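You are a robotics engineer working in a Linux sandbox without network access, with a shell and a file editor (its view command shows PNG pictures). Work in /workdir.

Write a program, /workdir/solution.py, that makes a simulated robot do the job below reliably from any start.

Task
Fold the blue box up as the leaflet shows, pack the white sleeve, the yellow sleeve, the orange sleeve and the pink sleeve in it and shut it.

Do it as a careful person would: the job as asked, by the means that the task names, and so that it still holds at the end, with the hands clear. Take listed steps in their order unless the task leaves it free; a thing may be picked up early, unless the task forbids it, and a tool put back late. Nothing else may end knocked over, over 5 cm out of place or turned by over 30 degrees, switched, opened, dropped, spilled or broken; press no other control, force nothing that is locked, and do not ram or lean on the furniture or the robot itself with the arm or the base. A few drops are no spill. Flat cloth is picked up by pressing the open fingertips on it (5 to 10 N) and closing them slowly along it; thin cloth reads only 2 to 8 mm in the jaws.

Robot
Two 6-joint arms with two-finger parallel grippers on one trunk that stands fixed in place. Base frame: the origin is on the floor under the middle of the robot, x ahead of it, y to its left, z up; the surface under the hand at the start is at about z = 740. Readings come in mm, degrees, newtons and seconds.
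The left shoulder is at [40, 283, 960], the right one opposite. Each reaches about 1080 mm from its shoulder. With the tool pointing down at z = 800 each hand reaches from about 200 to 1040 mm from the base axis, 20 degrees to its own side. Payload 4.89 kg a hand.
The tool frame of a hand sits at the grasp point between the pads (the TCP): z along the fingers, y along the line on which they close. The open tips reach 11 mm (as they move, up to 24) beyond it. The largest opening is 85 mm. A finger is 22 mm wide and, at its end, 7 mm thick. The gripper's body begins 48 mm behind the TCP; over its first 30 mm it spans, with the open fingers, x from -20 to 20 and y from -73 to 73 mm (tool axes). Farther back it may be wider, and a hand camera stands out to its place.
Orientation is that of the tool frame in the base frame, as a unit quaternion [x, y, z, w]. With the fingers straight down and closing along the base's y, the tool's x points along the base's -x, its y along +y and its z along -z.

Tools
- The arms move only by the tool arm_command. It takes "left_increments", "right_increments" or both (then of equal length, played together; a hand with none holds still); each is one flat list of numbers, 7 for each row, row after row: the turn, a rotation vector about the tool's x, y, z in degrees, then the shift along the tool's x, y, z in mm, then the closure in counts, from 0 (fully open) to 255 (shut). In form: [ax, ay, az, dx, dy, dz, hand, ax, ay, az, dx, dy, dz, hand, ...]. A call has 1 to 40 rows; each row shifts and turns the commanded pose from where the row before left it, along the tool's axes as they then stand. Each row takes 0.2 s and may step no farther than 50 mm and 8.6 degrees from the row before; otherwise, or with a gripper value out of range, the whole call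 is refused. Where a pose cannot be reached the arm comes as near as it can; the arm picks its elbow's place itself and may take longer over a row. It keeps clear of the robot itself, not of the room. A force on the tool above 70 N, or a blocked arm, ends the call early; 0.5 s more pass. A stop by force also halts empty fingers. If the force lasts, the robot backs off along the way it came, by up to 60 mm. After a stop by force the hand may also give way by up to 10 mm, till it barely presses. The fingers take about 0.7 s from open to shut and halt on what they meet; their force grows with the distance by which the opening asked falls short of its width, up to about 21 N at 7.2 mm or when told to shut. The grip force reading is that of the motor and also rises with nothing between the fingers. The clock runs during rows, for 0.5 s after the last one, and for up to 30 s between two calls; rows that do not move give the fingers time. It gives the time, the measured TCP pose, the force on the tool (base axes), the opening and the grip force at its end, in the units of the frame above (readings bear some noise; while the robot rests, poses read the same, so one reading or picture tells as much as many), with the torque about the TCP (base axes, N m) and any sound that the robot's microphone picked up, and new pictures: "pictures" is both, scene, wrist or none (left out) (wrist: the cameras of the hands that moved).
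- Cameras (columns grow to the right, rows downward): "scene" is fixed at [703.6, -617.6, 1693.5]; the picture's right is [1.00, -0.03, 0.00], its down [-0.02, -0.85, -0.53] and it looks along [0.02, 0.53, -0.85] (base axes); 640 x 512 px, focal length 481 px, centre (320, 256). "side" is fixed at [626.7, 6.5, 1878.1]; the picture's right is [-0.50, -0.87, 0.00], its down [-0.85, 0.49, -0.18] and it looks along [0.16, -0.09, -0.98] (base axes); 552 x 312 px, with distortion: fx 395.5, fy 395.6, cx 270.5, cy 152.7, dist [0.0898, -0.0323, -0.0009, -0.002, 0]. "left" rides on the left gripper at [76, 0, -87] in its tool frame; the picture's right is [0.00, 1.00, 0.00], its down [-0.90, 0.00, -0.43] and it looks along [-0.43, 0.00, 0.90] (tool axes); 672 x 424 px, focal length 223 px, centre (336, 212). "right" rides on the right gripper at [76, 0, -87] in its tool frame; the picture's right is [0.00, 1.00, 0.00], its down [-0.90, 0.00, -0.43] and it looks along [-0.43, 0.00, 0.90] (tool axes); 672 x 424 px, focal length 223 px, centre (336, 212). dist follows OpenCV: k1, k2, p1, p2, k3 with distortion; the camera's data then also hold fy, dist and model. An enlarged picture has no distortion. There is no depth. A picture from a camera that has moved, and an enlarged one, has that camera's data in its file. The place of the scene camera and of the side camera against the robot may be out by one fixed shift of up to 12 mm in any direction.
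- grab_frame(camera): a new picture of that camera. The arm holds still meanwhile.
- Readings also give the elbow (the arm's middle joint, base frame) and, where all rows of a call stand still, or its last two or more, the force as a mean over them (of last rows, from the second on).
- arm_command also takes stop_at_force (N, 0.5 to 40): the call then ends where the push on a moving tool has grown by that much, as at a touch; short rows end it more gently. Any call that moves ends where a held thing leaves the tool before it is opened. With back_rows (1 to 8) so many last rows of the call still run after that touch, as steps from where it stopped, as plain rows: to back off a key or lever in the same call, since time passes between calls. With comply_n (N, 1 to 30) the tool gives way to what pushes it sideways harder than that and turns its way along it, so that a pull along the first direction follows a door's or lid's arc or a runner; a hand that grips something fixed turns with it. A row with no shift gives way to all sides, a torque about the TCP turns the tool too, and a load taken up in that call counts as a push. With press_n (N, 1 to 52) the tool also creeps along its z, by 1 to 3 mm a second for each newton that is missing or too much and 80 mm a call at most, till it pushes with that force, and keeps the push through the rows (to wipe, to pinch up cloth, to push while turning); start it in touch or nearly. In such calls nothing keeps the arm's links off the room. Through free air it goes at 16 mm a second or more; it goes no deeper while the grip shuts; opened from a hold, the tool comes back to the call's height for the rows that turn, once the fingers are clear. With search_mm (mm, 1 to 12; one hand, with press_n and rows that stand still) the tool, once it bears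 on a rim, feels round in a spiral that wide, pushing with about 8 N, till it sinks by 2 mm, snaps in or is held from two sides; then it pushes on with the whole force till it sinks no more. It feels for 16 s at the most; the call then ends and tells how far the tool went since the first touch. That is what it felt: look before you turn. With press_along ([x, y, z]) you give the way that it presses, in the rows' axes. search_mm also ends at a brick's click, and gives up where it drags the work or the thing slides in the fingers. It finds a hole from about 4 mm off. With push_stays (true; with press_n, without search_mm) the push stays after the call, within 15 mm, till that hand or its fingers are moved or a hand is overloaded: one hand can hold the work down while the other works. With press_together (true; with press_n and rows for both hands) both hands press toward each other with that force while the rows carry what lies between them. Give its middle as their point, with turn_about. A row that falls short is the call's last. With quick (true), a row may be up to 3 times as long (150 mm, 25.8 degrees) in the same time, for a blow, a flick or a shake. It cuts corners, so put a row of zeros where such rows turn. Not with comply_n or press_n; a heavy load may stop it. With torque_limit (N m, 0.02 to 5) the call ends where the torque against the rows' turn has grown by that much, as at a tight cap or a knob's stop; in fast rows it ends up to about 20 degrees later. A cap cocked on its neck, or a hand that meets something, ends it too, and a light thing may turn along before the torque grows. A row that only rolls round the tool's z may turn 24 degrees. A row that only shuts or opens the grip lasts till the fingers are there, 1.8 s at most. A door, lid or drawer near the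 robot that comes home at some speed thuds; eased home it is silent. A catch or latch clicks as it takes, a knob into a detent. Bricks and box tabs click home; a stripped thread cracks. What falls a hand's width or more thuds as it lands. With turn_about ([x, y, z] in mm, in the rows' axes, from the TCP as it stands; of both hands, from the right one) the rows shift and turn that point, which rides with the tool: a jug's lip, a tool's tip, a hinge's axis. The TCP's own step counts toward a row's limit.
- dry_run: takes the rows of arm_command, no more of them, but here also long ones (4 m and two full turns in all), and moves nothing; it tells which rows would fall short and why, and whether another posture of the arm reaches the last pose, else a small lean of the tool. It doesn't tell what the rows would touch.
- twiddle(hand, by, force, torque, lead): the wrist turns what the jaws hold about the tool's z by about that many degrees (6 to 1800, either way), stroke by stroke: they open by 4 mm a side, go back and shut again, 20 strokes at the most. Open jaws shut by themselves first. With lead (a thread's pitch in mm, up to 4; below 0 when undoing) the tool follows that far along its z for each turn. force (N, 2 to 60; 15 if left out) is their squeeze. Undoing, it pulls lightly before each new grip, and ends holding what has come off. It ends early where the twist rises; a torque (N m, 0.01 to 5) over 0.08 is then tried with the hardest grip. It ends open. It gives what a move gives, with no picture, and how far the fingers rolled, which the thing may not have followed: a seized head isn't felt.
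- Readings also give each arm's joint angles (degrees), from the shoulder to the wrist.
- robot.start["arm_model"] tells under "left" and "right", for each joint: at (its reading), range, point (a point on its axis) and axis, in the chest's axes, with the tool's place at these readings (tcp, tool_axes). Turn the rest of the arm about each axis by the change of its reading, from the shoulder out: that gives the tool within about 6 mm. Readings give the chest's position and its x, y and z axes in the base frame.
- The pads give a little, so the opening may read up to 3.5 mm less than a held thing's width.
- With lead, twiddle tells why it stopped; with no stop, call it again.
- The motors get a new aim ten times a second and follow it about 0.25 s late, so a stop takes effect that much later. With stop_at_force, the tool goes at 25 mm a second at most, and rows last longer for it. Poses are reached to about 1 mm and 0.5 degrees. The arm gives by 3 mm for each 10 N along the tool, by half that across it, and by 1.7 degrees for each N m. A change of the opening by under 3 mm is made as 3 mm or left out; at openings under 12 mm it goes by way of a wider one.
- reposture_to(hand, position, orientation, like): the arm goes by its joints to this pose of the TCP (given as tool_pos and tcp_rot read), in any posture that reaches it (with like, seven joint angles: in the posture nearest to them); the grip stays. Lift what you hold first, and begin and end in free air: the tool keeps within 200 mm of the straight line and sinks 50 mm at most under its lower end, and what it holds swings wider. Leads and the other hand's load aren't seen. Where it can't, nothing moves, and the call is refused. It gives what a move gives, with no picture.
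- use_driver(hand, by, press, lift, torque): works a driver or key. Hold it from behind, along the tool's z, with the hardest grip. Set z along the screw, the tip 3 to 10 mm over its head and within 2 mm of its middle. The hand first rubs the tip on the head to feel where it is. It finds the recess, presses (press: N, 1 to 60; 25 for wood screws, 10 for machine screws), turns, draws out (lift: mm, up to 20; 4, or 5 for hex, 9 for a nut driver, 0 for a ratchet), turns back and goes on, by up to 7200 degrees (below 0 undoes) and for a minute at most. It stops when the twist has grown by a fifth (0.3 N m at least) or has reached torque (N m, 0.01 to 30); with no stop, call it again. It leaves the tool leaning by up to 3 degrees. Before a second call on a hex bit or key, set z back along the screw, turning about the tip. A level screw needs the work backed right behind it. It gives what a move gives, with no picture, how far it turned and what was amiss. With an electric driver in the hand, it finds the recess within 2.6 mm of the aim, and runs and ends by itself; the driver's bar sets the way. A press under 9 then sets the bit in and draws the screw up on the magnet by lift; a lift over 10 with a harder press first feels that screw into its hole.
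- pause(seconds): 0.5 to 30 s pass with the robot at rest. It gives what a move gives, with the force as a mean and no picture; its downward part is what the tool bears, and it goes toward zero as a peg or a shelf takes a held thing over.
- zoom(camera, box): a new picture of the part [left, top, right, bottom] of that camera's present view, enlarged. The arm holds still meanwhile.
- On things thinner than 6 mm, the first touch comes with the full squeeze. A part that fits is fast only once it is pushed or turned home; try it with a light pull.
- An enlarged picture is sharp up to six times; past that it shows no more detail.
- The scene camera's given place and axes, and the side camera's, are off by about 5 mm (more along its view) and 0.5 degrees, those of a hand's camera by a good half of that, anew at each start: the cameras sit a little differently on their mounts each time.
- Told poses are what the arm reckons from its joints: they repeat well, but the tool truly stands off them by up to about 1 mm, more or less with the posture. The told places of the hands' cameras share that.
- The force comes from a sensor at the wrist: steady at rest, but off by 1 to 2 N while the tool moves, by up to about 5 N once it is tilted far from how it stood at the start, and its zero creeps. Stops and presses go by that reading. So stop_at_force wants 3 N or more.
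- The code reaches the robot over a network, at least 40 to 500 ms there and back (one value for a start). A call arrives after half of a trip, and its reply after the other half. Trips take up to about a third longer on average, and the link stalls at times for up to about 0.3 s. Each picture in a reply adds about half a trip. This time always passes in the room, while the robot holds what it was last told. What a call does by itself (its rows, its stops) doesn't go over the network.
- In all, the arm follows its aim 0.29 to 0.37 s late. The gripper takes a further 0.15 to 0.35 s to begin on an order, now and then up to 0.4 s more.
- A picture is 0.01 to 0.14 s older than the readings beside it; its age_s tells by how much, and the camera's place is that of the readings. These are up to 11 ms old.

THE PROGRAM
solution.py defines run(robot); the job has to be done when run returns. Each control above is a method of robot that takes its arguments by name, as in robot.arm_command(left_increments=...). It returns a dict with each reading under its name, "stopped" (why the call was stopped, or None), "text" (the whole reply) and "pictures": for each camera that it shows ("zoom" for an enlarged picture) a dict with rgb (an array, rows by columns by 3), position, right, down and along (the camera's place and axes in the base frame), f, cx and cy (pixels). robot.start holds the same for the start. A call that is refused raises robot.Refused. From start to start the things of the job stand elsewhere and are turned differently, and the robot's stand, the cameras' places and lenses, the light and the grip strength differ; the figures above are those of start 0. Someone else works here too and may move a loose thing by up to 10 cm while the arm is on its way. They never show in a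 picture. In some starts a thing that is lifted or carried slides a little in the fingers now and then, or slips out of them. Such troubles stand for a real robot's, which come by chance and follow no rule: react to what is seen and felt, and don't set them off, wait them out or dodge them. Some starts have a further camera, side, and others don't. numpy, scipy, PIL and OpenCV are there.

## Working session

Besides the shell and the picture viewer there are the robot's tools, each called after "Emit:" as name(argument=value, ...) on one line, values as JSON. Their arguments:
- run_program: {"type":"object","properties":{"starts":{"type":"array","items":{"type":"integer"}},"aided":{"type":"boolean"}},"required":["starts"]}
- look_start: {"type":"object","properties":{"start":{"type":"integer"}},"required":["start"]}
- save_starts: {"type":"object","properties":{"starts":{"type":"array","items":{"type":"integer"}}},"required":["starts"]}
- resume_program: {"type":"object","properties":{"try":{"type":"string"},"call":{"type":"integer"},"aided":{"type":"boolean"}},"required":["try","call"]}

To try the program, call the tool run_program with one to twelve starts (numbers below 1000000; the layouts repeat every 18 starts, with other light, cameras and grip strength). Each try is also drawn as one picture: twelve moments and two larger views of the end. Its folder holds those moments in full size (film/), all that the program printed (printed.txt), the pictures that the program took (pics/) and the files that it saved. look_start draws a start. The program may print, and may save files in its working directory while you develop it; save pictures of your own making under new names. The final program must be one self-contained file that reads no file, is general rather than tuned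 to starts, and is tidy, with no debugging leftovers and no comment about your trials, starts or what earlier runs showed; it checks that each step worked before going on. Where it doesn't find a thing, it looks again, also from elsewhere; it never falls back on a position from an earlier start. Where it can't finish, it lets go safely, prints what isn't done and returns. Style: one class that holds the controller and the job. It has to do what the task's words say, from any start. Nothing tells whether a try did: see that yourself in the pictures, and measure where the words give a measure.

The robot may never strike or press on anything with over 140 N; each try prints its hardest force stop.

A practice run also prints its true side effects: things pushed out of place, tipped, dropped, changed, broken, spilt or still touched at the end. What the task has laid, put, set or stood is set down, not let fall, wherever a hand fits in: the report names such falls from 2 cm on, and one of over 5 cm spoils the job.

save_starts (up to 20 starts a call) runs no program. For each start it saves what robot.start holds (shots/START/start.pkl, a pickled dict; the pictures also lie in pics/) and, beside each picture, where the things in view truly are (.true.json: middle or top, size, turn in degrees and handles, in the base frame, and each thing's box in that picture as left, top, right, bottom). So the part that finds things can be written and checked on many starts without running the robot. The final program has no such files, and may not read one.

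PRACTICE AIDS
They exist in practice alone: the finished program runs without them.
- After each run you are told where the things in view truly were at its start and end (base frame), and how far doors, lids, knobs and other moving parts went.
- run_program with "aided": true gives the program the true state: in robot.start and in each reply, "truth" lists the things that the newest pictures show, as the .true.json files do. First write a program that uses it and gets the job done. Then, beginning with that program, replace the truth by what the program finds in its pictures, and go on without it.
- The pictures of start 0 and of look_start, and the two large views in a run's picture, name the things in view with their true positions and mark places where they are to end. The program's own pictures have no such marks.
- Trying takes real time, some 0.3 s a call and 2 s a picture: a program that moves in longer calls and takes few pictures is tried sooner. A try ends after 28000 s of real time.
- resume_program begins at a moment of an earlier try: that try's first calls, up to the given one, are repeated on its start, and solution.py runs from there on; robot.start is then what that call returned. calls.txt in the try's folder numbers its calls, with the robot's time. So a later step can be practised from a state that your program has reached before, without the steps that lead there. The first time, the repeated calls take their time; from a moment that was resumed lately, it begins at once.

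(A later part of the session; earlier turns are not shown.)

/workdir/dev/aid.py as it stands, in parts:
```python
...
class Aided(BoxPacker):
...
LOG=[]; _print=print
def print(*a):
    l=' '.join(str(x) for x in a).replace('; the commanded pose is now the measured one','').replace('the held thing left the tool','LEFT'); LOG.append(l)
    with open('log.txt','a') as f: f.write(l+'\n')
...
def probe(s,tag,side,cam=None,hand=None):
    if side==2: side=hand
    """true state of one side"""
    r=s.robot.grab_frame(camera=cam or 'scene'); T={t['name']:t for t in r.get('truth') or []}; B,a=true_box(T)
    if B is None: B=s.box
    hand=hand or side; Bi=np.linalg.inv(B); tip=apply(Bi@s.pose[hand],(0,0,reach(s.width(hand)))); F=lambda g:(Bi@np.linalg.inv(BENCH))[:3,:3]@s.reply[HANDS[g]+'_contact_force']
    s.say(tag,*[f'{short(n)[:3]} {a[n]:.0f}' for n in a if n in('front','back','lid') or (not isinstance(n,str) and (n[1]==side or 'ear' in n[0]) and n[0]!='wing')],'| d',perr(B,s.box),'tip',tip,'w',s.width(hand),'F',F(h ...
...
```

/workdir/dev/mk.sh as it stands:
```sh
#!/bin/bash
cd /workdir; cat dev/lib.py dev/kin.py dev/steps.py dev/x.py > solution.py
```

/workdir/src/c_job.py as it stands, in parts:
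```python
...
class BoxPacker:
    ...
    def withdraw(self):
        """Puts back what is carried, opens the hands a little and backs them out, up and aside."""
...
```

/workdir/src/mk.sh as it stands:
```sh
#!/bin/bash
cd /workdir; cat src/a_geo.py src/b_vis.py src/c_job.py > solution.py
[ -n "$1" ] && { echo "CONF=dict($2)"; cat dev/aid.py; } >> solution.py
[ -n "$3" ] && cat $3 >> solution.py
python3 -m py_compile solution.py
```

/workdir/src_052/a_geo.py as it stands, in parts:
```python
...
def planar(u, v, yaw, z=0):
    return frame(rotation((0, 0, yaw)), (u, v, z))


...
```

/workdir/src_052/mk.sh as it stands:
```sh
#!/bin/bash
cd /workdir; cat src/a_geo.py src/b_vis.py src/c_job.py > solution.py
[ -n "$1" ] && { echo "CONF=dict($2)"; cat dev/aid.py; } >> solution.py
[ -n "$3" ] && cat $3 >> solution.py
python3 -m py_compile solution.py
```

```bash
cd /workdir && cat src/b_vis.py
```

```text
# ------------------------------------------------------------------ pictures

BLUE = np.float32([-1, 0.5, 0.5])


def make_view(hand, picture, mount):
    """A hand camera's picture as log colours and blueness, with the camera's pose."""
    axes = Rotation.from_matrix(np.column_stack([picture[k] for k in ("right", "down", "along")]))
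    rgb = cv2.GaussianBlur(np.asarray(picture["rgb"], np.float32), (0, 0), 0.6)
    colour, value = np.log(rgb + 6), rgb.max(axis=2)
    return SimpleNamespace(
        hand=hand, colour=colour, red=colour[..., 0].copy(), blueness=colour @ BLUE, dark=value < 0.27 * np.percentile(value, 75),
        pose=np.linalg.inv(BENCH) @ frame(axes.as_matrix(), picture["position"]) @ mount,
        f=picture["f"], centre=vec(picture["cx"], picture["cy"]) - 0.5, card=None, table=None)


def project(view, points, pose=None):
    pose = view.pose if pose is None else pose
    local = (points - pose[:3, 3]) @ pose[:3, :3]
    return view.f * local[..., :2] / np.maximum(local[..., 2:], 1) + view.centre


def sample(image, pixels):
    """The image's values at these pixels, NaN beyond its border."""
    flat = np.clip(pixels, -9, 9999).reshape(-1, 2).astype(np.float32)
    grid = np.pad(flat, ((0, 512 - len(flat) % 512), (0, 0))).reshape(-1, 512, 2)
    values = cv2.remap(image, grid, None, cv2.INTER_LINEAR, borderValue=(np.nan,) * 4)
    return values.reshape(-1, *image.shape[2:])[:len(flat)].reshape(pixels.shape[:-1] + image.shape[2:])


def mean(values, axis=None, default=np.nan):
    """The mean of those values that are known."""
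    count = np.isfinite(values).sum(axis)
    return np.where(count > 0, np.nansum(values, axis) / np.maximum(count, 1), default)


def lattice(*axes):
    return np.stack(np.meshgrid(*axes, indexing="ij"), axis=-1)


CELL = 4
MAP = lattice(np.arange(-760, 760, CELL), np.arange(340, 1100, CELL), [0.0])[:, :, 0]


def learn_colours(views):
    """The log colours of the table and of the card, which fill most of the bench's middle."""
    middle = MAP[(np.abs(MAP[..., 0]) < 450) & (np.abs(MAP[..., 1] - 730) < 190)]
    colours = np.vstack([sample(np.where(view.dark[..., None], np.float32("nan"), view.colour), project(view, middle))
                         for view in views])
    colours = colours[np.isfinite(colours[:, 0])]
    card = colours @ BLUE > np.mean(np.percentile(colours @ BLUE, [10, 97]))
    return np.median(colours[~card], axis=0), np.median(colours[card], axis=0)


def mark_card(view, table, card):
    """Adds the map that is 1 on the card and -1 off it. All maps become NaN on the black grippers."""
    low, high = table @ BLUE, card @ BLUE
    share = np.float32((view.blueness - low) / (high - low))
    view.table, view.card = table, np.clip((share - 0.66) / 0.12, -1, 1)
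    black = np.uint8(view.dark & (cv2.blur(share, (5, 5)) < 0.72))
    black = cv2.dilate(cv2.erode(black, np.ones((7, 7), np.uint8)), np.ones((13, 13), np.uint8)) > 0
    for image in (view.colour, view.blueness, view.card):
        image[black] = np.nan


def climb(score, pose, grids, axes=(0, 1, 5)):
    """The best pose near the given one, over ever finer grids of (range, step) for each axis.

    Axes 0 to 2 are shifts along the pose's own axes, 3 to 5 are turns about them.
    """
    for grid in grids:
        offsets = lattice(*[np.arange(-extent, extent + step / 2, step) for extent, step in grid])
        twists = np.zeros((offsets[..., 0].size, 6))
        twists[:, axes] = offsets.reshape(len(twists), -1)
        changes = np.tile(np.eye(4), (len(twists), 1, 1))
        changes[:, :3, :3], changes[:, :3, 3] = rotation(twists[:, 3:]), twists[:, :3]
        poses = pose @ changes
        scores = np.concatenate([score(poses[i:i + 2000]) for i in range(0, len(poses), 2000)])
        pose = poses[np.argmax(scores)]
    return pose, scores.max()


def place(poses, points):
    """The points as they lie in each of many poses."""
    return np.einsum("nij,...j->n...i", poses[:, :3, :3], points) + poses[:, :3, 3].reshape(
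        -1, *[1] * (points.ndim - 1), 3)


# ------------------------------------------------------------------ finding the box

def silhouette(view, box, panels):
    mask = np.zeros(view.card.shape, np.uint8)
    for name, pose in panels.items():
        pixels = np.clip(project(view, apply(box @ pose, outline(name))), -9999, 9999)
        cv2.fillPoly(mask, [np.round(pixels * 16).astype(np.int32)], 1, shift=4)
    return mask


def overlap(views, box, angles):
    """How well the box's silhouette covers the card in the pictures."""
    panels = fold(angles)
    return sum(np.nansum(view.card[silhouette(view, box, panels) > 0]) for view in views)


def search_box(views, box, angles, extent, turn):
    """The box's rough pose, within this distance and angle of the given one."""
    spots = lattice(np.arange(-234, 240, 26.0), np.arange(-130, 352, 26.0), [0.0]).reshape(-1, 3)
    points = np.vstack([
        apply(pose, spots[[cv2.pointPolygonTest(np.float32(PANELS[name][3]), tuple(spot[:2]), False) > 0
                           for spot in spots]])
        for name, pose in fold(angles).items()])

    def score(poses):
        return sum(np.nansum(sample(view.card, project(view, place(poses, points))), axis=1) for view in views)

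    return climb(score, box, [((extent, 30), (extent, 30), (turn, 10)),
                              ((30, 10), (30, 10), (12, 3)), ((9, 3), (9, 3), (3, 1))])[0]


def rim(name):
    """Points along a panel's outline, and the outward direction at each."""
    corners = outline(name)
    turning = np.sign(cv2.contourArea(np.float32(corners[:, :2]), oriented=True))
    points, normals = [], []
    for a, b in zip(corners, np.roll(corners, -1, axis=0)):
        count = int(np.linalg.norm(b - a) / 7)
        points += [a + (b - a) * (i + 0.5) / count for i in range(count)]
        normals += [turning * np.cross(unit(b - a), UP)] * count
    return np.array(points), np.array(normals)


RIMS = {name: rim(name) for name in PANELS}


def match_outline(view, box, angles, search):
    """Pairs the box's silhouette with the nearest borders of the card in a picture.

    Gives, for each panel, its points, the pixels found and the directions of search; and how
    many points of the silhouette are in sight.
    """
    panels = fold(angles)
    mask = silhouette(view, box, panels).astype(np.float32)
    steps = np.arange(-search - 2, search + 2.1, 0.5)
    matches, in_sight = {}, 0
    for name, (points, normals) in RIMS.items():
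        pose = box @ panels[name]
        points = points + UP * CARD / 2 * np.sign((view.pose[:3, 3] - pose[:3, 3]) @ pose[:3, 2])
        pixels = project(view, apply(pose, points))
        along = project(view, apply(pose, points + np.cross(normals, UP))) - pixels
        out = along[:, ::-1] * (1, -1) / (np.linalg.norm(along, axis=1, keepdims=True) + 1e-9)
        out *= np.sign(np.sum((project(view, apply(pose, points + normals)) - pixels) * out, axis=1))[:, None]
        free = (sample(mask, pixels + 3 * out) == 0) & (sample(mask, pixels + 5 * out) == 0)
        free &= np.isfinite(sample(view.card, pixels + 3 * out) + sample(view.card, pixels - 3 * out))
        if not free.any():
            continue
        points, pixels, out = points[free], pixels[free], out[free]
        lines = pixels[:, None] + steps[:, None] * out[:, None]
        card, blueness = sample(view.card, lines), sample(view.blueness, lines)
        border = (card[:, :-8] > 0) & (card[:, 8:] < 0)
        drop = np.where(border, blueness[:, :-8] - blueness[:, 8:], 0)
        best = np.argmax(drop * (1 - 0.4 * np.abs(steps[4:-4]) / search), axis=1)
        rows, window = np.arange(len(best))[:, None], best[:, None] + np.arange(9)
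        profile = blueness[rows, window]
        share = (profile - profile[:, -1:]) / np.maximum(profile[:, :1] - profile[:, -1:], 1e-3)
        offset = steps[best] + 0.5 * (np.clip(share, 0, 1).sum(axis=1) - 0.5)
        found = (drop.max(axis=1) > 0) & np.isfinite(offset)
        matches[name] = points[found], (pixels + offset[:, None] * out)[found], out[found]
        in_sight += len(points)
    return matches, in_sight


def fit_box(views, box, angles, leeway, calibrate=False):
    """Fits the box's pose, the angles named in leeway and, if asked, the cameras' mounts.

    Gives the pose, the angles, each camera's correction and the share of the outline that fits.
    """
    names = list(leeway)
    hands = sorted({view.hand for view in views}) if calibrate else []
    scale = vec(20, 20, 8, *leeway.values(), *[0.3, 0.3, 0.3, 3, 3, 3] * len(hands), 0.5)

    def unpack(x):
        x = x * scale
        mounts = x[3 + len(names):-1].reshape(-1, 6)
        return (box @ planar(*x[:3]), {**angles, **{n: angles.get(n, 0) + d for n, d in zip(names, x[3:])}},
                {hand: frame(rotation(m[:3]), m[3:]) for hand, m in zip(hands, mounts)}, x[-1])

    def misfit(x):
        pose, bent, mounts, swell = unpack(x)
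        panels = fold(bent)
        errors = [np.zeros(0)]
        for view, (matches, _) in zip(views, pairs):
            camera = view.pose @ mounts.get(view.hand, np.eye(4))
            errors += [np.sum((project(view, apply(pose @ panels[name], points), camera) - pixels) * out, axis=1)
                       + swell for name, (points, pixels, out) in matches.items()]
        return np.concatenate(errors)

    def residuals(x):
        errors = misfit(x) / (search / 4)
        return np.r_[0.25 * search * np.sign(errors) * np.sqrt(np.log1p(errors ** 2)), x]

    x = np.zeros(len(scale))
    for search in (12, 8, 5, 3):
        pose, bent, mounts, _ = unpack(x)
        pairs = [match_outline(SimpleNamespace(**{**vars(view), "pose": view.pose @ mounts.get(view.hand, np.eye(4))}),
                               pose, bent, search) for view in views]
        x = least_squares(residuals, x, max_nfev=12, x_scale=1.0, diff_step=None).x
    share = np.sum(np.abs(misfit(x)) < 1.5) / max(40, sum(count for _, count in pairs))
    return (*unpack(x)[:3], share)


# ------------------------------------------------------------------ finding the table and the sleeves

CHROMA = np.float32([[1, 0], [-1, -1], [0, 1]])
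TINTS = {"white": (-0.25, 0.35), "yellow": (-0.2, -0.5), "orange": (0.3, -0.4), "pink": (0.1, 0.65)}


def find_table(views):
    """The table's front edge (v) and its left and right edges (u)."""
    def edge(lines, across):
        drops = []
        for view in views:
            colour = sample(view.colour, project(view, lines))
            off = np.linalg.norm((colour - view.table) @ CHROMA, axis=-1)
            off[sample(view.card, project(view, lines)) > -1] = np.nan
            off[(lines[..., across] - view.pose[across, 3]) * (lines[-1, 0, across] - lines[0, 0, across]) < 0] = np.nan
            drops.append(np.minimum(off[6:], 0.5) - np.minimum(off[:-6], 0.5))
        drops = np.hstack(drops)
        drops = np.nansum(drops, axis=1) / (np.isfinite(drops).sum(axis=1) + 10)
        peak = np.argmax(drops)
        weights = np.maximum(drops - drops[peak] / 2, 0) * (np.abs(np.arange(len(drops)) - peak) < 8)
        return weights @ lines[3:-3, 0, across] / weights.sum() if drops[peak] > 0.1 else lines[-1, 0, across]

    front = edge(lattice(np.arange(-480, 481, 8.0), np.arange(640, 320, -1.0), [0.0])[:, :, 0].swapaxes(0, 1), 1)
    return [front] + [
        edge(lattice(side * np.arange(400, 700, 1.0), front + np.arange(20, 450, 6.0), [0.0])[:, :, 0], 0)
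        for side in HANDS]


def strangeness(view):
    """0 where a picture shows table or card, up to 1 where it shows something else."""
    change = view.colour - view.table
    tint = np.linalg.norm(change @ CHROMA, axis=-1)
    glare = change.mean(axis=-1)
    return (np.clip(np.maximum((tint - 0.08) / 0.14, (glare - 0.25) / 0.2), 0, 1) * (view.card < 0)
            + 0 * tint).astype(np.float32)


def sleeve_edges():
    """A sleeve's edges in stretches: their points, and the normals of the faces that meet there."""
    stretches, faces = [], []
    for axis, pieces in ((0, 4), (1, 1), (2, 1)):
        others = np.delete(np.eye(3), axis, axis=0)
        for signs in ((-1, -1), (-1, 1), (1, -1), (1, 1)):
            for share in np.linspace(-0.46, 0.46, 7 * pieces).reshape(pieces, 7):
                stretches.append((share[:, None] * np.eye(3)[axis] + signs @ others / 2) * SLEEVE)
                faces.append(others * np.array(signs)[:, None])
    return np.array(stretches), np.array(faces)


EDGES, EDGE_FACES = sleeve_edges()
TOP_EDGES = EDGES[EDGE_FACES[:, 1, 2] > 0]
TOP_FACE = lattice(np.arange(-60, 61, 2.0), np.arange(-16, 17, 2.0), [22.0]).reshape(-1, 3)


def edge_score(views, pose, width, edges=None):
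    """A score for poses near this one: how clearly the colour steps across these edges, or all in sight."""
    plans = []
    for view in views:
        sight = apply(np.linalg.inv(pose), view.pose[:3, 3]) - EDGES[:, 3]
        facing = np.einsum("efi,ei->ef", EDGE_FACES, sight) / np.linalg.norm(sight, axis=1)[:, None]
        points = EDGES[facing.max(axis=1) > 0.12] if edges is None else edges
        pixels = project(view, apply(pose, points))
        along = pixels[:, -1] - pixels[:, 0]
        across = along[:, ::-1] * (1, -1) / (np.linalg.norm(along, axis=1, keepdims=True) + 1e-9)
        image = cv2.GaussianBlur(view.colour, (0, 0), width / 2)
        plans.append((view, image, points, across[:, None] * width))

    def score(poses):
        strengths = []
        for view, image, points, across in plans:
            pixels = project(view, place(poses, points))
            step = mean(sample(image, pixels + across) - sample(image, pixels - across), axis=2)
            size = np.hypot(np.linalg.norm(step @ CHROMA, axis=-1), 0.4 * step.mean(axis=-1))
            strengths.append(size / (size + 0.25))
        strengths = np.hstack(strengths)
        return np.nansum(strengths, axis=1) / (np.isfinite(strengths).sum(axis=1) + 3)
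    return score


def fit_sleeve(views, pose, extent=12, edges=None):
    """A lying sleeve's exact pose and how clearly it shows."""
    pose, _ = climb(edge_score(views, pose, 3, edges), pose, [((extent, 3), (extent, 3), (12, 3))])
    return climb(edge_score(views, pose, 1.3, edges), pose,
                 [((3, 1), (3, 1), (3, 1)), ((0.8, 0.4), (0.8, 0.4), (0.8, 0.4))])


def lettering(view, pose):
    """A picture in which the dark print of a sleeve about this far away stands out, whatever the light."""
    millimetre = view.f / apply(np.linalg.inv(view.pose), pose[:3, 3])[2]
    return cv2.GaussianBlur(view.red, (0, 0), 1.2 * millimetre) - cv2.GaussianBlur(view.red, (0, 0), 3 * millimetre)


def fit_held_sleeve(view, pose, pattern):
    """Finds the print of a held sleeve, which may have slid or tipped; gives its pose and the likeness."""
    image, tool = lettering(view, pose), np.linalg.inv(pose)

    def score(poses):
        points = place(poses, TOP_FACE)
        seen = sample(image, project(view, points))
        use = np.isfinite(seen + pattern) & (apply(tool, points)[..., 0] > -50)
        a, b = np.where(use, seen, 0), np.where(use, pattern, 0)
        energy = np.maximum(np.sum(b * b, axis=1), 0.5 * np.nansum(pattern ** 2))
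        return np.sum(a * b, axis=1) / np.sqrt(np.sum(a * a, axis=1) * energy + 1e-6)

    level, fine = ((3, 1), (4, 1), (3, 1), (0, 1)), ((5, 1), (1, 1), (3, 1), (6, 2))
    fit = climb(score, pose, [level, fine], (0, 1, 2, 4))
    if fit[1] < 0.82:
        wide = climb(score, pose, [((40, 2), (2, 2), (16, 2), (16, 4)), fine], (0, 1, 2, 4))
        fit = wide if wide[1] > fit[1] + 0.03 else fit
    return fit


def tint_of(views, pose):
    """A sleeve's colour against the table's, from the faces in sight."""
    inside = apply(pose, lattice(np.linspace(-55, 55, 12), np.linspace(-17, 17, 5), [-17, 0, 17]).reshape(-1, 3))
    tints = np.vstack([(sample(view.colour, project(view, inside)) - view.table) @ CHROMA for view in views])
    return np.nanmedian(tints, axis=0) if np.isfinite(tints).any() else np.zeros(2)


def find_sleeves(views, region, most):
    """The poses and tints of the sleeves whose middles lie in a region of the map, best first."""
    slices = np.array([sample(strange, project(view, MAP + UP * z))
                       for view in views for strange in [strangeness(view)] for z in (3, 41)])
    solid = np.float32(mean(slices, axis=0, default=0) ** 2)
    offsets = lattice(*[np.arange(-22, 23) * CELL] * 2, [0.0])[:, :, 0]
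    yaws = np.arange(0, 180, 10)
    fits = []
    for yaw in yaws:
        beyond = (np.abs(apply(planar(0, 0, -yaw), offsets)) - SLEEVE / 2)[..., :2].max(axis=-1)
        inner, ring = beyond < 0, (beyond > 4) & (beyond < 18)
        fits.append(cv2.filter2D(solid, -1, inner / inner.sum() - ring / ring.sum()))
    fit, turn = np.max(fits, axis=0) * region, np.argmax(fits, axis=0)
    found = []
    for _ in range(most + 3):
        cell = np.unravel_index(np.argmax(fit), fit.shape)
        if fit[cell] < 0.2:
            break
        pose, clarity = fit_sleeve(views, planar(*MAP[cell][:2], yaws[turn[cell]], SLEEVE[2] / 2))
        if clarity > 0.3 and all(apart(pose, other)[0] > 40 for _, other in found):
            found.append((clarity + fit[cell], pose))
        fit[np.linalg.norm(MAP - MAP[cell], axis=-1) < 15] = 0
        fit[(np.abs(apply(np.linalg.inv(pose), MAP))[..., :2] < SLEEVE[:2] / 2 + 18).all(axis=-1)] = 0
    return [(pose, tint_of(views, pose)) for _, pose in sorted(found, key=lambda f: -f[0])[:most]]


def distance_map(polygons):
    """How far each cell of the map is from the nearest of these polygons."""
    free = np.ones(MAP.shape[:2], np.uint8)
    for polygon in polygons:
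        cv2.fillPoly(free, [np.round(map_pixels(polygon)).astype(np.int32)], 0)
    return cv2.distanceTransform(free, cv2.DIST_L2, 5) * CELL


def map_pixels(points):
    return (points - MAP[0, 0])[..., 1::-1] / CELL


def room(distances, poses):
    """The least distance on that map from a sleeve in each of these poses."""
    footprint = lattice(np.linspace(-0.5, 0.5, 9), [-0.5, 0, 0.5], [0.0]).reshape(-1, 3) * SLEEVE
    return np.nan_to_num(sample(distances, map_pixels(place(poses, footprint)))).min(axis=1)
```

```bash
cd /workdir && cat dev/aid.py dev/sum.py dev/rec.py dev/callat.sh dev/pics.py
```

```text
# ===================== development aid =====================
import pickle, glob, os, sys, time, traceback
np.set_printoptions(precision=1, suppress=True, linewidth=220)
NAMES={'front wall':'front','back wall':'back','lid':'lid','tuck flap':'flap'}
for g,n in HANDS.items():
    NAMES.update({n+' front ear':('front ear',g),n+' back ear':('back ear',g),n+' outer wall':('outer',g),n+' wall top':('top',g),n+' inner wall':('inner',g),n+' lid wing':('wing',g)})
PIV={'front':(0,-78.3),'back':(0,78.3),('outer',-1):(-113.2,0),('outer',1):(113.2,0)}
def short(n): return n if isinstance(n,str) else {'front ear':'fe','back ear':'be'}.get(n[0],n[0][:3])+'LR'[n[1]>0]
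def tpose(t,z=None):
    P=np.linalg.inv(BENCH)@planar(*t['centre'][:2],t['yaw'],t['centre'][2])
    if z is not None: P[2,3]=z
    return P
def true_box(T):
    if 'blue box' not in T: return None,{}
    b=T['blue box']; X=[(0,0)]; Y=[b['centre'][:2]]; ang={}
    for n,t in T.items():
        if 'now' in t and n[9:] in NAMES:
            k=NAMES[n[9:]]; ang[k]=t['now']
            if k in PIV: X.append(PIV[k]); Y.append(t['pivot'][:2])
    X=np.array(X,float); Y=np.array(Y,float); a=np.radians(b['yaw'])
    if len(X)>2:
        x=X-X.mean(0); y=Y-Y.mean(0); a2=np.arctan2((x[:,0]*y[:,1]-x[:,1]*y[:,0]).sum(),(x*y).sum())
        a+=np.clip((a2-a+np.pi)%(2*np.pi)-np.pi,-.0087,.0087)
    R=rotation((0,0,np.degrees(a))); return np.linalg.inv(BENCH)@frame(R,[*(Y-X@R[:2,:2].T).mean(0),740]),ang
def perr(P,T,m=360):
    D=np.linalg.inv(T)@P; return np.r_[D[:2,3],(yaw_of(D)+m/2)%m-m/2]
class Aided(BoxPacker):
    def __init__(s,robot):
        s.T={}; s.stage=0; s.k=0; s.rec=[]; s.log={}; s.lastS={}; super().__init__(robot)
        if CONF.get('state'):
            L=pickle.load(open(glob.glob(f"/workdir/runs/{CONF['state'][0]}*/state.pkl")[0],'rb'))
            s.__dict__.update([x for x in L.values() if x['stage']==CONF['state'][1]][0]); s.aimed=dict(s.pose); s.opening={g:s.width(g) for g in HANDS}
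        elif s.reply['time_s']>0:
            for f in sorted(glob.glob('/workdir/runs/*/state.pkl'))[::-1]:
                x=[v for k,v in pickle.load(open(f,'rb')).items() if np.abs(np.subtract(k,s.key())).max()<=2]; x=x and x[0]
                if x: s.__dict__.update(x); s.angles.update(dict(front=90,back=90) if s.locked else {}); print('state from',f,'stage',s.stage); break
            else: raise RuntimeError(f'no state {s.key()}')
    def key(s): return (s.reply['time_s'],*np.round(s.reply['left_tool_pos']),*np.round(s.reply['right_tool_pos']))
    def say(s,*a): print(f"  [{s.reply['time_s']:.0f}]",*a)
    def move(s,paths,*a,**k):
        r=super().move(paths,*a,**k)
        if CONF.get('trace') and s.stage in CONF.get('at',range(99)):
            f=sys._getframe(1)
            while f.f_code.co_name in('go','both','grip','move','play','fly'): f=f.f_back
            g=list(paths)[0]; s.probe(f'{f.f_code.co_name[:9]}:{f.f_lineno} {HANDS[g][0]}',CONF['trace'],hand=g)
            if CONF.get('pics'): s.robot.grab_frame(camera=CONF['pics'])
        return r
    def read(s,r):
        super().read(r)
        for l in r['text'].split('\n'):
            if re.search(r'heard|reach|stopped|blocked',l) and not l.startswith(('left_','right_')) and not('left the tool' in l and not getattr(s,'load',None)): s.say('!',l[:170].replace('the force on the tool changed by as much as was asked; the commanded pose now lies','touch'))
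    def picture(s,side):
        s.shot=s.robot.grab_frame(camera=HANDS[side]); return s.shot['pictures'][HANDS[side]]
    def shoot(s,side):
        a=s.aimed[side]; v=super().shoot(side); d=apart(a,s.aimed[side])
        c=apply(np.linalg.inv(s.pose[side]),(v.pose@np.linalg.inv(s.mount[side]))[:3,3])-(76,0,-87)
        if d[0]>3 or np.abs(c).max()>2: s.say('resync',np.array(d),c)
        T={t['name']:t for t in s.shot.get('truth') or []}
        if s.reply['time_s']-getattr(s,'tT',-9)>1.5: s.T={}
        s.T.update(T); s.tT=s.reply['time_s']; p=s.shot['pictures'][HANDS[side]]
        v.raw=dict(side=side,pic={**{k:p[k] for k in p if k!='rgb'},'png':cv2.imencode('.png',np.asarray(p['rgb']))[1]},mount=s.mount[side].copy(),tool=s.pose[side].copy(),T=T)
        for n in SLOTS:
            if n+' sleeve' in T:
                c=np.array(T[n+' sleeve']['centre'])
                if n in s.lastS and np.linalg.norm(c-s.lastS[n])>12 and n!=getattr(s,'busy',None) and n not in s.packed: s.say('MOVED',n,s.lastS[n],c)
                s.lastS[n]=c
        return v
    def record(s,kind,views,**k):
        s.k+=1
        pickle.dump(dict(kind=kind,stage=s.stage,views=[v.raw for v in views],box=s.box,angles=dict(s.angles),colours=s.colours,sleeves=dict(s.sleeves),packed=dict(s.packed),table=s.table,T=dict(s.T),**k),open(f'rec_{s.stage:02d}_{s.k:03d}_{kind}.pkl','wb'))
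    def sweep(s,st):
        V=super().sweep(st); s.T={}
        for v in V: s.T.update(v.raw['T'])
        s.record('sweep',V); return V
    def check_box(s,ok,names=()):
        B,ang=true_box(s.T)
        if B is None: s.say('box ok' if ok else 'box LOST',perr(s.box,WORLD),*[f'{short(n)} {s.angles[n]:.0f}' for n in names]); return ok
        e=perr(s.box,B); da={n:s.angles.get(n,0)-a for n,a in ang.items()}
        bad=not ok or np.abs(e[:2]).max()>4 or abs(e[2])>1.8 or any(abs(da.get(n,0))>15 for n in names) or any(abs(da.get(n,0))>8 for n in('lid','back','front'))
        s.say('box' if ok else 'LOST',perr(B,WORLD).round(),'err',e,*[f'{short(n)} {ang[n]:.0f}{da[n]:+.0f}' if n in ang else f'{short(n)} ?{s.angles[n]:.0f}' for n in PANELS if n in names or abs(da.get(n,0))>5],'BAD' if bad else '')
        if bad and CONF.get('fix',1): s.box=B; s.angles.update(ang); return True
        return ok
    def locate(s,views,scans):
        s.record('locate',views,scans=scans); return s.check_box(super().locate(views,scans),scans)
    def survey(s):
        super().survey(); s.check_box(True); s.say('table',s.table.ravel(),'mounts',*[np.r_[rotvec(m[:3,:3]),m[:3,3]] for m in s.mount.values()])
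    def name_sleeves(s,views):
        try: super().name_sleeves(views)
        except RuntimeError as e:
            s.say('NAMES FAIL',e)
            if not(s.T and CONF.get('fix',1)): raise
        out=[]
        for n in SLOTS:
            if n not in s.packed and n+' sleeve' in s.T:
                P=tpose(s.T[n+' sleeve']); e=perr(s.sleeves.get(n,WORLD),P,180); out+=[n[0],e]
                if np.abs(e).max()>8:
                    out+=['BAD']
                    if CONF.get('fix',1): s.sleeves[n]=P
        s.say('sleeves',*out)
    def refind(s,n,views):
        s.record('refind',views,name=n); t=s.T.get(n+' sleeve'); d=super().refind(n,views)
        if t and np.isfinite(d):
            P=tpose(t); e=perr(s.sleeves[n],P,180); bad=np.abs(e).max()>5
            if bad or np.abs(e).max()>2.5 or d>8: s.say('refind',n,round(d),'err',e,'BAD' if bad else '')
            if bad and CONF.get('fix',1): s.sleeves[n]=P
        elif not np.isfinite(d): s.say('refind',n,'LOST')
        return d
    def pick(s,n,tips):
        s.busy=None; s.want=n; r=super().pick(n,tips); s.busy=n; return r
    def find_grasp(s,load):
        keep=s.shoot; got=[]; g0=load.grasp
        s.shoot=lambda g:got.append(keep(g)) or got[-1]
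        try: r=super().find_grasp(load)
        finally: del s.shoot
        t=s.T.get(s.want+' sleeve')
        if got and t:
            c=apply(np.linalg.inv(s.pose[load.side]),tpose(t)[:3,3]); bad=np.abs(c-load.grasp[:3,3]).max()>3.5
            if bad or not r or load.grasp is not g0: s.record('grip',got,name=s.want,load=dict(vars(load)),g0=g0); s.say('grasp',r,load.grasp[:3,3],round(load.grasp[2,0]*57),'true',c,t.get('tilt'),'BAD' if bad else '')
        elif not r: s.say('grasp none',s.width(load.side))
        return r
    def check_packed(s,views):
        s.record('packed',views)
        try: super().check_packed(views)
        except RuntimeError as e:
            s.say('PACKED FAIL',e)
            if not(s.T and CONF.get('fix',1)): raise
        B,_=true_box(s.T)
        s.say('packed',*[x for n,P in s.packed.items() for x in (n[0],perr(P,planar(0,0,90),180)[[1,0,2]].round()*(-1,1,1),perr(np.linalg.inv(B)@tpose(s.T[n+' sleeve']),planar(0,0,90),180)[[1,0,2]].round()*(-1,1,1) if B is not None and n+' sleeve' in s.T else '')])
    def attempt(s,title,*a):
        s.log[s.key()]=pickle.loads(pickle.dumps({k:v for k,v in s.__dict__.items() if k not in('robot','reply','pose','log','rec','shot')})); pickle.dump(s.log,open('state.pkl','wb'))
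        print(s.stage,title,s.reply['time_s'])
        if CONF.get('once'): a[0](*a[1:]); return True
        return super().attempt(title,*a)
    def run(s):
        S=s.steps()
        for s.stage in range(s.stage,len(S)):
            if s.stage>CONF.get('last',99) or not s.attempt(*S[s.stage]): break
        else: print('DONE',s.reply['time_s'])
        s.stage+=s.stage==len(S)-1; s.log[s.key()]={k:v for k,v in s.__dict__.items() if k not in('robot','reply','pose','log','rec','shot')}; pickle.dump(s.log,open('state.pkl','wb'))
LOG=[]; _print=print
def print(*a):
    l=' '.join(str(x) for x in a).replace('; the commanded pose is now the measured one','').replace('the held thing left the tool','LEFT'); LOG.append(l)
    with open('log.txt','a') as f: f.write(l+'\n')
def run(robot):
    try: Aided(robot).run()
    except Exception: print(''.join(traceback.format_exc().split('\n')[-12:])[-500:])
    _print(LOG[-1][-300:])
def probe(s,tag,side,cam=None,hand=None):
    if side==2: side=hand
    """true state of one side"""
    r=s.robot.grab_frame(camera=cam or 'scene'); T={t['name']:t for t in r.get('truth') or []}; B,a=true_box(T)
    if B is None: B=s.box
    hand=hand or side; Bi=np.linalg.inv(B); tip=apply(Bi@s.pose[hand],(0,0,reach(s.width(hand)))); F=lambda g:(Bi@np.linalg.inv(BENCH))[:3,:3]@s.reply[HANDS[g]+'_contact_force']
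    s.say(tag,*[f'{short(n)[:3]} {a[n]:.0f}' for n in a if n in('front','back','lid') or (not isinstance(n,str) and (n[1]==side or 'ear' in n[0]) and n[0]!='wing')],'| d',perr(B,s.box),'tip',tip,'w',s.width(hand),'F',F(hand).round(),'H',F(-hand).round())
Aided.probe=probe
import sys,glob,re,numpy as np
for d in sorted(x for p in sys.argv[1].split(',') for x in glob.glob(f'/workdir/runs/{p}*')):
    try: L=open(d+'/log.txt').read().split('\n')
    except FileNotFoundError: L=open(d+'/printed.txt').read().split('\n')
    print('==',d.split('/')[-1]); st=''; E=[]; clicks=0
    for l in L:
        m=re.match(r'(\d+) \w',l)
        if m: st=m.group(1); continue
        m=re.search(r'err \[(.*?)\]',l)
        if m and ' box ' in l: E.append(np.abs(np.array(m.group(1).split(),float)))
        if 'click' in l and 'heard' in l and st in('10','11'): continue
        if 'touch on' in l and re.search(r'row [2-4] ',l) and st in('1','13','14','15','17'): continue
        if re.search(r'BAD|LOST|FAIL|MOVED|Could|Not done|DONE|Error|!|grasp|resync',l) or ('packed' in l and st=='17'): print(' ',st,re.sub(r'\s+',' ',l)[:int(sys.argv[2]) if len(sys.argv)>2 else 170])
    if E: print('  box err max',np.max(E,0))
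exec(open('/workdir/dev/t0.py').read()); exec(open('/workdir/src/c_job.py').read())
_a=open('/workdir/dev/aid.py').read(); exec(_a[:_a.index('class Aided')])
def recs(pat,kind=''):
    return sorted(f for p in pat.split(',') for f in glob.glob(f'/workdir/runs/{p}*/rec_*{kind}*.pkl'))
def lrec(f):
    R=pickle.load(open(f,'rb')); V=[]
    for r in R['views']:
        pic={**r['pic'],'rgb':cv2.imdecode(r['pic']['png'],1)}; v=make_view(r['side'],pic,r['mount']); v.rgb=pic['rgb']; v.tool=r['tool']; v.T=r['T']
        if r['side'] in R['colours']: mark_card(v,*R['colours'][r['side']])
        V.append(v)
    R['V']=V; R['f']=f.split('/')[-2][:14]+'/'+f.split('/')[-1][4:-4]; return R
def lines(im,v,P,col,k=1,closed=True):
    cv2.polylines(im,[np.round((np.clip(project(v,P),-9999,9999)*k+(k-1)/2)*16).astype(np.int32)],closed,col,1,cv2.LINE_AA,4)
def drawbox(im,v,box,ang,col=(255,0,0),k=1):
    for n,P in fold(ang).items(): lines(im,v,apply(box@P,outline(n)),col,k)
    return im
def drawsl(im,v,P,col=(255,0,0),k=1,top=False):
    for z in (22,) if top else (22,-22): lines(im,v,rectangle(P@frame(origin=(0,0,z)),132,44),col,k)
    return im
#!/bin/bash
# usage: callat.sh run stage
d=$(ls -d /workdir/runs/$1*|head -1); t=$(grep -E "^$2 " $d/log.txt | head -1 | awk '{print $NF}'); echo "t=$t"; grep -n " ${t}\b\| ${t%.*}\.[0-9]\b" $d/calls.txt | head -4
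import sys,glob
from PIL import Image
f=sorted(glob.glob(f'/workdir/runs/{sys.argv[1]}*/pics/*{sys.argv[2]}.png')); K=eval(sys.argv[3]); box=eval(sys.argv[4]) if len(sys.argv)>4 else None
I=[Image.open(f[k]) for k in K]; I=[i.crop(box) if box else i for i in I]; w=int(sys.argv[5]) if len(sys.argv)>5 else 450; h=w*I[0].height//I[0].width
n=min(1350//w,len(K)); W=Image.new('RGB',(w*n,h*((len(K)+n-1)//n)))
for i,m in enumerate(I): W.paste(m.resize((w,h),Image.LANCZOS),((i%n)*w,(i//n)*h))
W.save('/workdir/dev/v.png'); print([f[k].split('/')[-1] for k in K])
```

```bash
cd /workdir && ls runs | tail -12; for s in 19 20 22; do echo == $s; awk '/^10 /{f=1} f' runs/053_start$s/log.txt | cut -c1-190 | head -24; done; cat dev/t0.py | head -20; nproc
```

```text
049_start14
050_start14
051_start14
052_start14
053_start19
053_start20
053_start22
053_start24
053_start25
053_start28
054_start19
055_start19
== 19
10 roll the left wall in 393.2
Could not roll the left wall in: the fingers do not feel the card.
  [424] box [  1. 571.   0.] err [-0.3 -1.6  0.2] outL ?35 feR 119-32 beR 120-33 
  [458] ! heard: click, click
11 roll the right wall in 459.7
  [476] box [  4. 580.   5.] err [-0.1 -1.9 -0.1] outR ?36 
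  [491] ! stopped in row 8 (right hand): touch on the row's line, as far along as the tool got
Could not roll the right wall in: the inner wall is stuck.
  [521] box [-72. 579.   3.] err [ 22.4  42.3 -22.3] lid 5+8 outR 43-7 topR 55+40 BAD
  [535] ! stopped in row 9 (right hand): touch on the row's line, as far along as the tool got
Could not roll the right wall in: the inner wall is stuck.
  [562] LOST [ 77. 564.  61.] err [-10.  140.9 -81.3] flap 43-43 outR ?51 BAD
  [570] LOST [ 60. 568.  62.] err [ -5.7 124.4 -81.4] outR 40+11 topR 49+46 BAD
Could not roll the right wall in: the box was not found.
== 20
10 roll the left wall in 435.9
  [453] box [  2. 522.   0.] err [-1.3 -0.1  0.4] outL ?36 feR 118-32 beR 117-30 
  [490] ! heard: click, click
11 roll the right wall in 492.5
  [510] box [  3. 533.   4.] err [-0.4 -1.  -0.2] outR ?33 
  [527] ! stopped in row 8 (right hand): touch on the row's line, as far along as the tool got
Could not roll the right wall in: the inner wall is stuck.
  [557] box [-86. 532.   2.] err [ 11.1  48.7 -23.5] lid 1+14 outR 37-2 topR 55+40 BAD
  [572] ! stopped in row 8 (right hand): the force on the tool changed by as much as was asked (hand on the other arm); the commanded pose now lies on the row's line, as far along 
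Could not roll the right wall in: the inner wall is stuck.
  [600] LOST [ 59. 576.  65.] err [-51.6 125.4 -87. ] lid 23-9 flap 43-43 outR ?51 winR 7-7 BAD
  [611] LOST [ 70. 569.  66.] err [-50.1 138.3 -87.1] outR 22+29 BAD
Could not roll the right wall in: the box was not found.
== 22
10 roll the left wall in 409.6
  [425] box [  2. 520.   1.] err [-0.6 -0.9  0.1] outL ?33 feR 117-31 beR 115-28 
Could not roll the left wall in: the inner wall does not close on the outer one.
  [468] box [ -0. 520.   1.] err [  1.5 -12.5   0.6] front 91+13 back 91-14 lid -0+14 outL ?47 feR 122-35 beR 122-35 BAD
  [500] ! heard: click, click
11 roll the right wall in 501.8
  [517] box [  3. 527.   4.] err [-3.3 -2.2 -0.1] lid 4+9 outR ?34 BAD
Could not roll the right wall in: the inner wall does not close on the outer one.
  [571] resync [4.6 0.7] [-0.   1.2 -0.2]
  [571] LOST [-99. 525.   3.] err [98.7 -5.4  1.1] lid 6+8 outR 27+63 topR 53+37 innR 32+58 BAD
  [580] box [-99. 525.   3.] err [-1.9  3.5 -0. ] outR ?23 innR 32+58 
  [586] ! stopped in row 14 (right hand): the force on the tool passed its limit at 70 N (the readings are from after the stop)
Could not roll the right wall in: a move was stopped: stopped in row 14 (right hand): the force on the tool passed its limit at 70 N (the readings are from after the stop).
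  [609] LOST [-99. 525.   3.] err [-2.1  3.4 -0.2] outR ?23 BAD
  [618] box [-99. 525.   3.] err [-1.9  1.6 -0. ] outR ?23 topR 53+37 innR 32+58 
  [632] ! stopped in row 15 (right hand): touch on the row's line, as far along as the tool got
Could not roll the right wall in: the inner wall is stuck.
import sys,pickle,json,glob
exec(open('/workdir/src/a_geo.py').read()); 
import os
if os.path.exists('/workdir/src/b_vis.py'): exec(open('/workdir/src/b_vis.py').read())
np.set_printoptions(precision=1,suppress=True,linewidth=200)
from PIL import Image
STARTS=sorted(int(p.split('/')[-1]) for p in glob.glob('/workdir/shots/*'))
def load(s):
    st=pickle.load(open(f'/workdir/shots/{s}/start.pkl','rb')); T={}
    for f in glob.glob(f'/workdir/shots/{s}/pics/*.true.json'):
        for t in json.load(open(f))['things']: T[t['name']]=t
    return st,T
def tpose(t,z=None):
    P=np.linalg.inv(BENCH)@planar(*t['centre'][:2],t['yaw'],t['centre'][2])
    if z is not None: P[2,3]=z
    return P
def sheet(ims,n,path='/workdir/dev/v.png'):
    h,w=ims[0].shape[:2]; W=np.zeros((h*((len(ims)+n-1)//n),w*n,3),np.uint8)
    for i,m in enumerate(ims): W[(i//n)*h:(i//n)*h+m.shape[0],(i%n)*w:(i%n)*w+m.shape[1]]=m if m.ndim==3 else m[...,None]
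    Image.fromarray(W).save(path)
2
```

```bash
cd /workdir && ls runs/053_start22 | grep -v rec_; ls runs/053_start22/film; grep -n " 5[2-7][0-9]\.[0-9]" runs/053_start22/calls.txt | cut -c1-170 | head -40; python3 dev/sum.py 053 | grep -E "==|MOVED|refind"
```

```text
calls.txt
film
film.png
log.txt
pics
printed.txt
solution.py
state.pkl
00_0s.png
01_29s.png
02_66s.png
03_90s.png
04_112s.png
05_143s.png
06_209s.png
07_264s.png
08_329s.png
09_409s.png
10_565s.png
11_640s.png
258:258 521.8 s arm_command
259:259 525.5 s arm_command
260:260 527.7 s arm_command
261:261 529.6 s arm_command
262:262 534.4 s arm_command
263:263 536.1 s arm_command
264:264 538.1 s arm_command
265:265 544.6 s arm_command
266:266 546.5 s arm_command
267:267 547.9 s arm_command
268:268 551.6 s arm_command
269:269 553.0 s arm_command
270:270 556.5 s arm_command
271:271 558.8 s arm_command
272:272 562.1 s arm_command
273:273 565.4 s arm_command
274:274 566.7 s arm_command
275:275 568.4 s arm_command
276:276 569.9 s arm_command
277:277 571.0 s pause
278:278 571.1 s grab_frame
279:279 573.2 s arm_command
280:280 574.7 s arm_command
281:281 575.8 s pause
282:282 579.1 s arm_command
== 053_start19
  1  [34] MOVED white [658. 250. 762.] [739. 251. 762.]
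== 053_start20
== 053_start22
== 053_start24
== 053_start25
== 053_start28
```

```bash
cd /workdir && python3 -c "
from PIL import Image
f=['runs/053_start22/film/09_409s.png','runs/053_start22/film/10_565s.png','runs/053_start22/film/11_640s.png']
I=[Image.open(x) for x in f]; print(I[0].size)
w=450;h=w*I[0].height//I[0].width
W=Image.new('RGB',(w*3,h))
for i,m in enumerate(I): W.paste(m.resize((w,h)),(i*w,0))
W.save('dev/v.png')"; cat runs/053_start22/printed.txt | tail -5; ls runs/053_start22/pics | tail -12
```

```text
(640, 400)
Could not roll the right wall in: the inner wall is stuck.
324_right.json
324_right.png
330_left.json
330_left.png
331_right.json
331_right.png
345_right.json
345_right.png
351_left.json
351_left.png
352_right.json
352_right.png
```

View /workdir/dev/v.png

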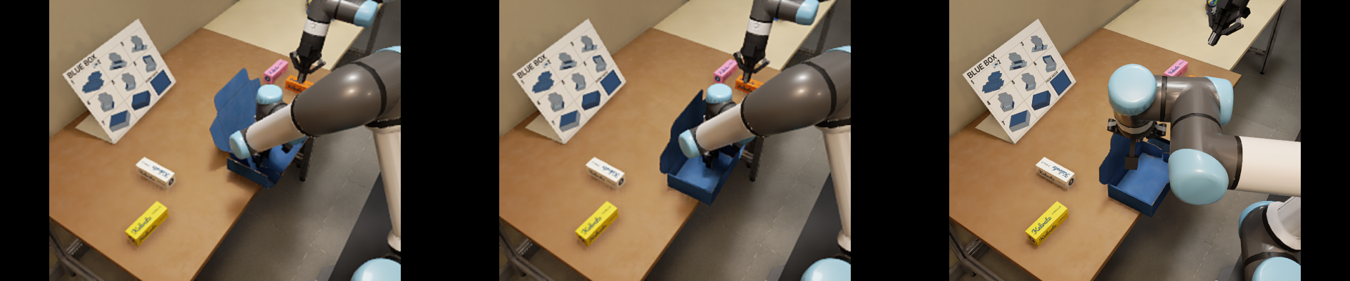

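```bash
cd /workdir && cat > dev/x2.py <<'EOF'

def run(robot):
    s=Aided(robot); s.box=planar(3,527,4); s.stage=11
    s.probe('start',1)
    s.withdraw()
    s.probe('end',1)
    _print('\n'.join(LOG))
EOF
src/mk.sh aid "state=('053_start22',11),trace=1,fix=0" dev/x2.py; sed -n 262,270p runs/053_start22/calls.txt
```

```text
262 534.4 s arm_command
263 536.1 s arm_command
264 538.1 s arm_command
265 544.6 s arm_command
266 546.5 s arm_command
267 547.9 s arm_command
268 551.6 s arm_command
269 553.0 s arm_command
270 556.5 s arm_command
```

Emit:
resume_program(try="053_start22", call=267, aided=true)

```text
start 22: the program ran to its end; ended at 561 s after 12 calls; force stops 0; side effects: none; picture: runs/056_start22/film.png
truly, at the start (base frame, mm): blue box middle [666.0, -45.0, 741.0], turned -60.0 degrees; white sleeve middle [790.0, 300.0, 762.0], turned -41.0 degrees; blue box inside top [670.0, -43.0, 742.0], turned -60.0 degrees; yellow sleeve middle [686.0, 461.0, 762.0], turned -94.0 degrees; orange sleeve middle [564.0, -333.0, 762.0], turned -139.0 degrees; pink sleeve middle [725.0, -434.0, 762.0], turned -94.0 degrees; blue box left back ear middle [686.0, 136.0, 741.0], turned to 0.0 degrees (shut 90.0, open 0.0); blue box right front ear middle [647.0, -226.0, 741.0], turned to -0.0 degrees (shut 90.0, open 0.0); blue box left inner wall middle [560.0, 137.0, 741.0], turned to 0.0 degrees (shut 90.0, open 0.0); blue box left wall top middle [577.0, 108.0, 741.0], turned to 0.0 degrees (shut 90.0, open 0.0); blue box right inner wall middle [772.0, -227.0, 741.0], turned to 0.0 degrees (shut 90.0, open 0.0); blue box left outer wall middle [594.0, 80.0, 741.0], turned to 0.0 degrees (shut 90.0, open 0.0); blue box right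 wall top middle [756.0, -199.0, 741.0], turned to 0.0 degrees (shut 90.0, open 0.0); blue box right outer wall middle [739.0, -170.0, 741.0], turned to 0.0 degrees (shut 90.0, open 0.0); blue box left lid wing middle [793.0, 178.0, 741.0], turned to 0.0 degrees (shut 90.0, open 0.0); blue box front wall middle [572.0, -100.0, 741.0], turned to 0.0 degrees (shut 90.0, open 0.0)
truly, at the end (base frame, mm): blue box middle [526.0, 100.0, 741.0], turned -88.0 degrees; white sleeve middle [792.0, 299.0, 762.0], turned 0.0 degrees; blue box inside top [530.0, 100.0, 742.0], turned -88.0 degrees; yellow sleeve middle [686.0, 461.0, 762.0], turned -94.0 degrees; orange sleeve middle [583.0, -396.0, 762.0], turned 180.0 degrees; pink sleeve middle [725.0, -434.0, 762.0], turned -94.0 degrees; blue box tuck flap middle [597.0, 103.0, 985.0], turned to -0.0 degrees (shut 90.0, open 0.0); blue box left lid wing middle [597.0, 232.0, 884.0], turned to 0.1 degrees (shut 90.0, open 0.0); blue box lid middle [603.0, 103.0, 880.0], turned to 5.5 degrees (shut 90.0, open 0.0); blue box left wall top middle [521.0, 211.0, 803.0], turned to 89.7 degrees (shut 90.0, open 0.0); blue box right lid wing middle [608.0, -25.0, 884.0], turned to -1.3 degrees (shut 90.0, open 0.0); blue box left front ear middle [479.0, 209.0, 770.0], turned to 89.7 degrees (shut 90.0, open 0.0); blue box left inner wall middle [522.0, 208.0, 772.0], turned to 89.6 degrees (shut 90.0, open 0.0); blue box left outer wall middle [521.0, 214.0, 772.0], turned to 89.6 degrees (shut 90.0, open 0.0); blue box right inner wall middle [533.0, -57.0, 803.0], turned to 32.0 degrees (shut 90.0, open 0.0); blue box left back ear middle [565.0, 213.0, 772.0], turned to 89.6 degrees (shut 90.0, open 0.0)
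truly, parts that move: blue box left back ear turns from 90 (shut) to 0 (open) degrees: 0 at the start, -6.5 to 158.5 on the way, 89.6 at the end; blue box right front ear turns from 90 (shut) to 0 (open) degrees: -0 at the start, -8.2 to 158.3 on the way, 88.6 at the end; blue box left inner wall turns from 90 (shut) to 0 (open) degrees: 0 at the start, 0 to 107.4 on the way, 89.6 at the end; blue box left wall top turns from 90 (shut) to 0 (open) degrees: 0 at the start, -0.3 to 101.1 on the way, 89.7 at the end; blue box right inner wall turns from 90 (shut) to 0 (open) degrees: 0 at the start, -0.7 to 60.4 on the way, 32 at the end; blue box left outer wall turns from 90 (shut) to 0 (open) degrees: 0 at the start, -0.1 to 90.4 on the way, 89.6 at the end; blue box right wall top turns from 90 (shut) to 0 (open) degrees: 0 at the start, -0.4 to 91.6 on the way, 52.7 at the end; blue box right outer wall turns from 90 (shut) to 0 (open) degrees: 0 at the start, 0 to 90.5 on the way, 27.3 at the end
  [548] start top 69 inn 46 out 54 feR 89 beR 87 fro 91 lid 5 bac 88 | d [-29.6   2.4  -0. ] tip [135.5  -2.7  34.3] w 56.4 F [-3. -3. 14.] H [ 1.  0. -1.]
  [550] withdraw:756 l top 69 inn 46 out 53 feR 89 beR 87 fro 91 lid 5 | d [-29.5   2.3  -0.2] tip [-18.5 -15.3  67.8] w 68.0 F [ 1.  0. -0.] H [-2. -3. 15.]
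  [551] withdraw:759 l top 69 inn 46 out 53 feR 89 beR 87 lid 5 fro 91 | d [-29.    2.2  -0.1] tip [-19.  -15.  138.3] w 68.0 F [ 1. -0. -1.] H [-2. -2. 14.]
  [556] withdraw:756 r top 54 inn 32 out 27 beR 83 feR 89 lid 6 fro 91 bac 88 | d [-102.8    6.3   -1.7] tip [208.7  -1.   39.9] w 63.6 F [ 1. -1.  1.] H [ 1. -0. -1.]
  [557] withdraw:759 r inn 32 top 53 lid 6 out 27 beR 83 feR 89 fro 91 bac 88 | d [-102.8    6.3   -1.7] tip [211.1  -1.8  99.8] w 63.6 F [ 1. -1. -0.] H [ 1. -0. -1.]
  [561] withdraw:760 l lid 6 feL 90 inn 32 beL 90 | d [-102.8    5.7   -2. ] tip [-121.3  -62.8  393.2] w 0.0 F [ 2.  0. -0.] H [-2. -1. -0.]
  [561] end lid 6 feL 90 inn 32 beL 90 | d [-102.8    5.7   -2. ] tip [329.4 -46.8 388.7] w 0.0 F [-2. -1. -0.] H [ 2.  0. -0.]
```

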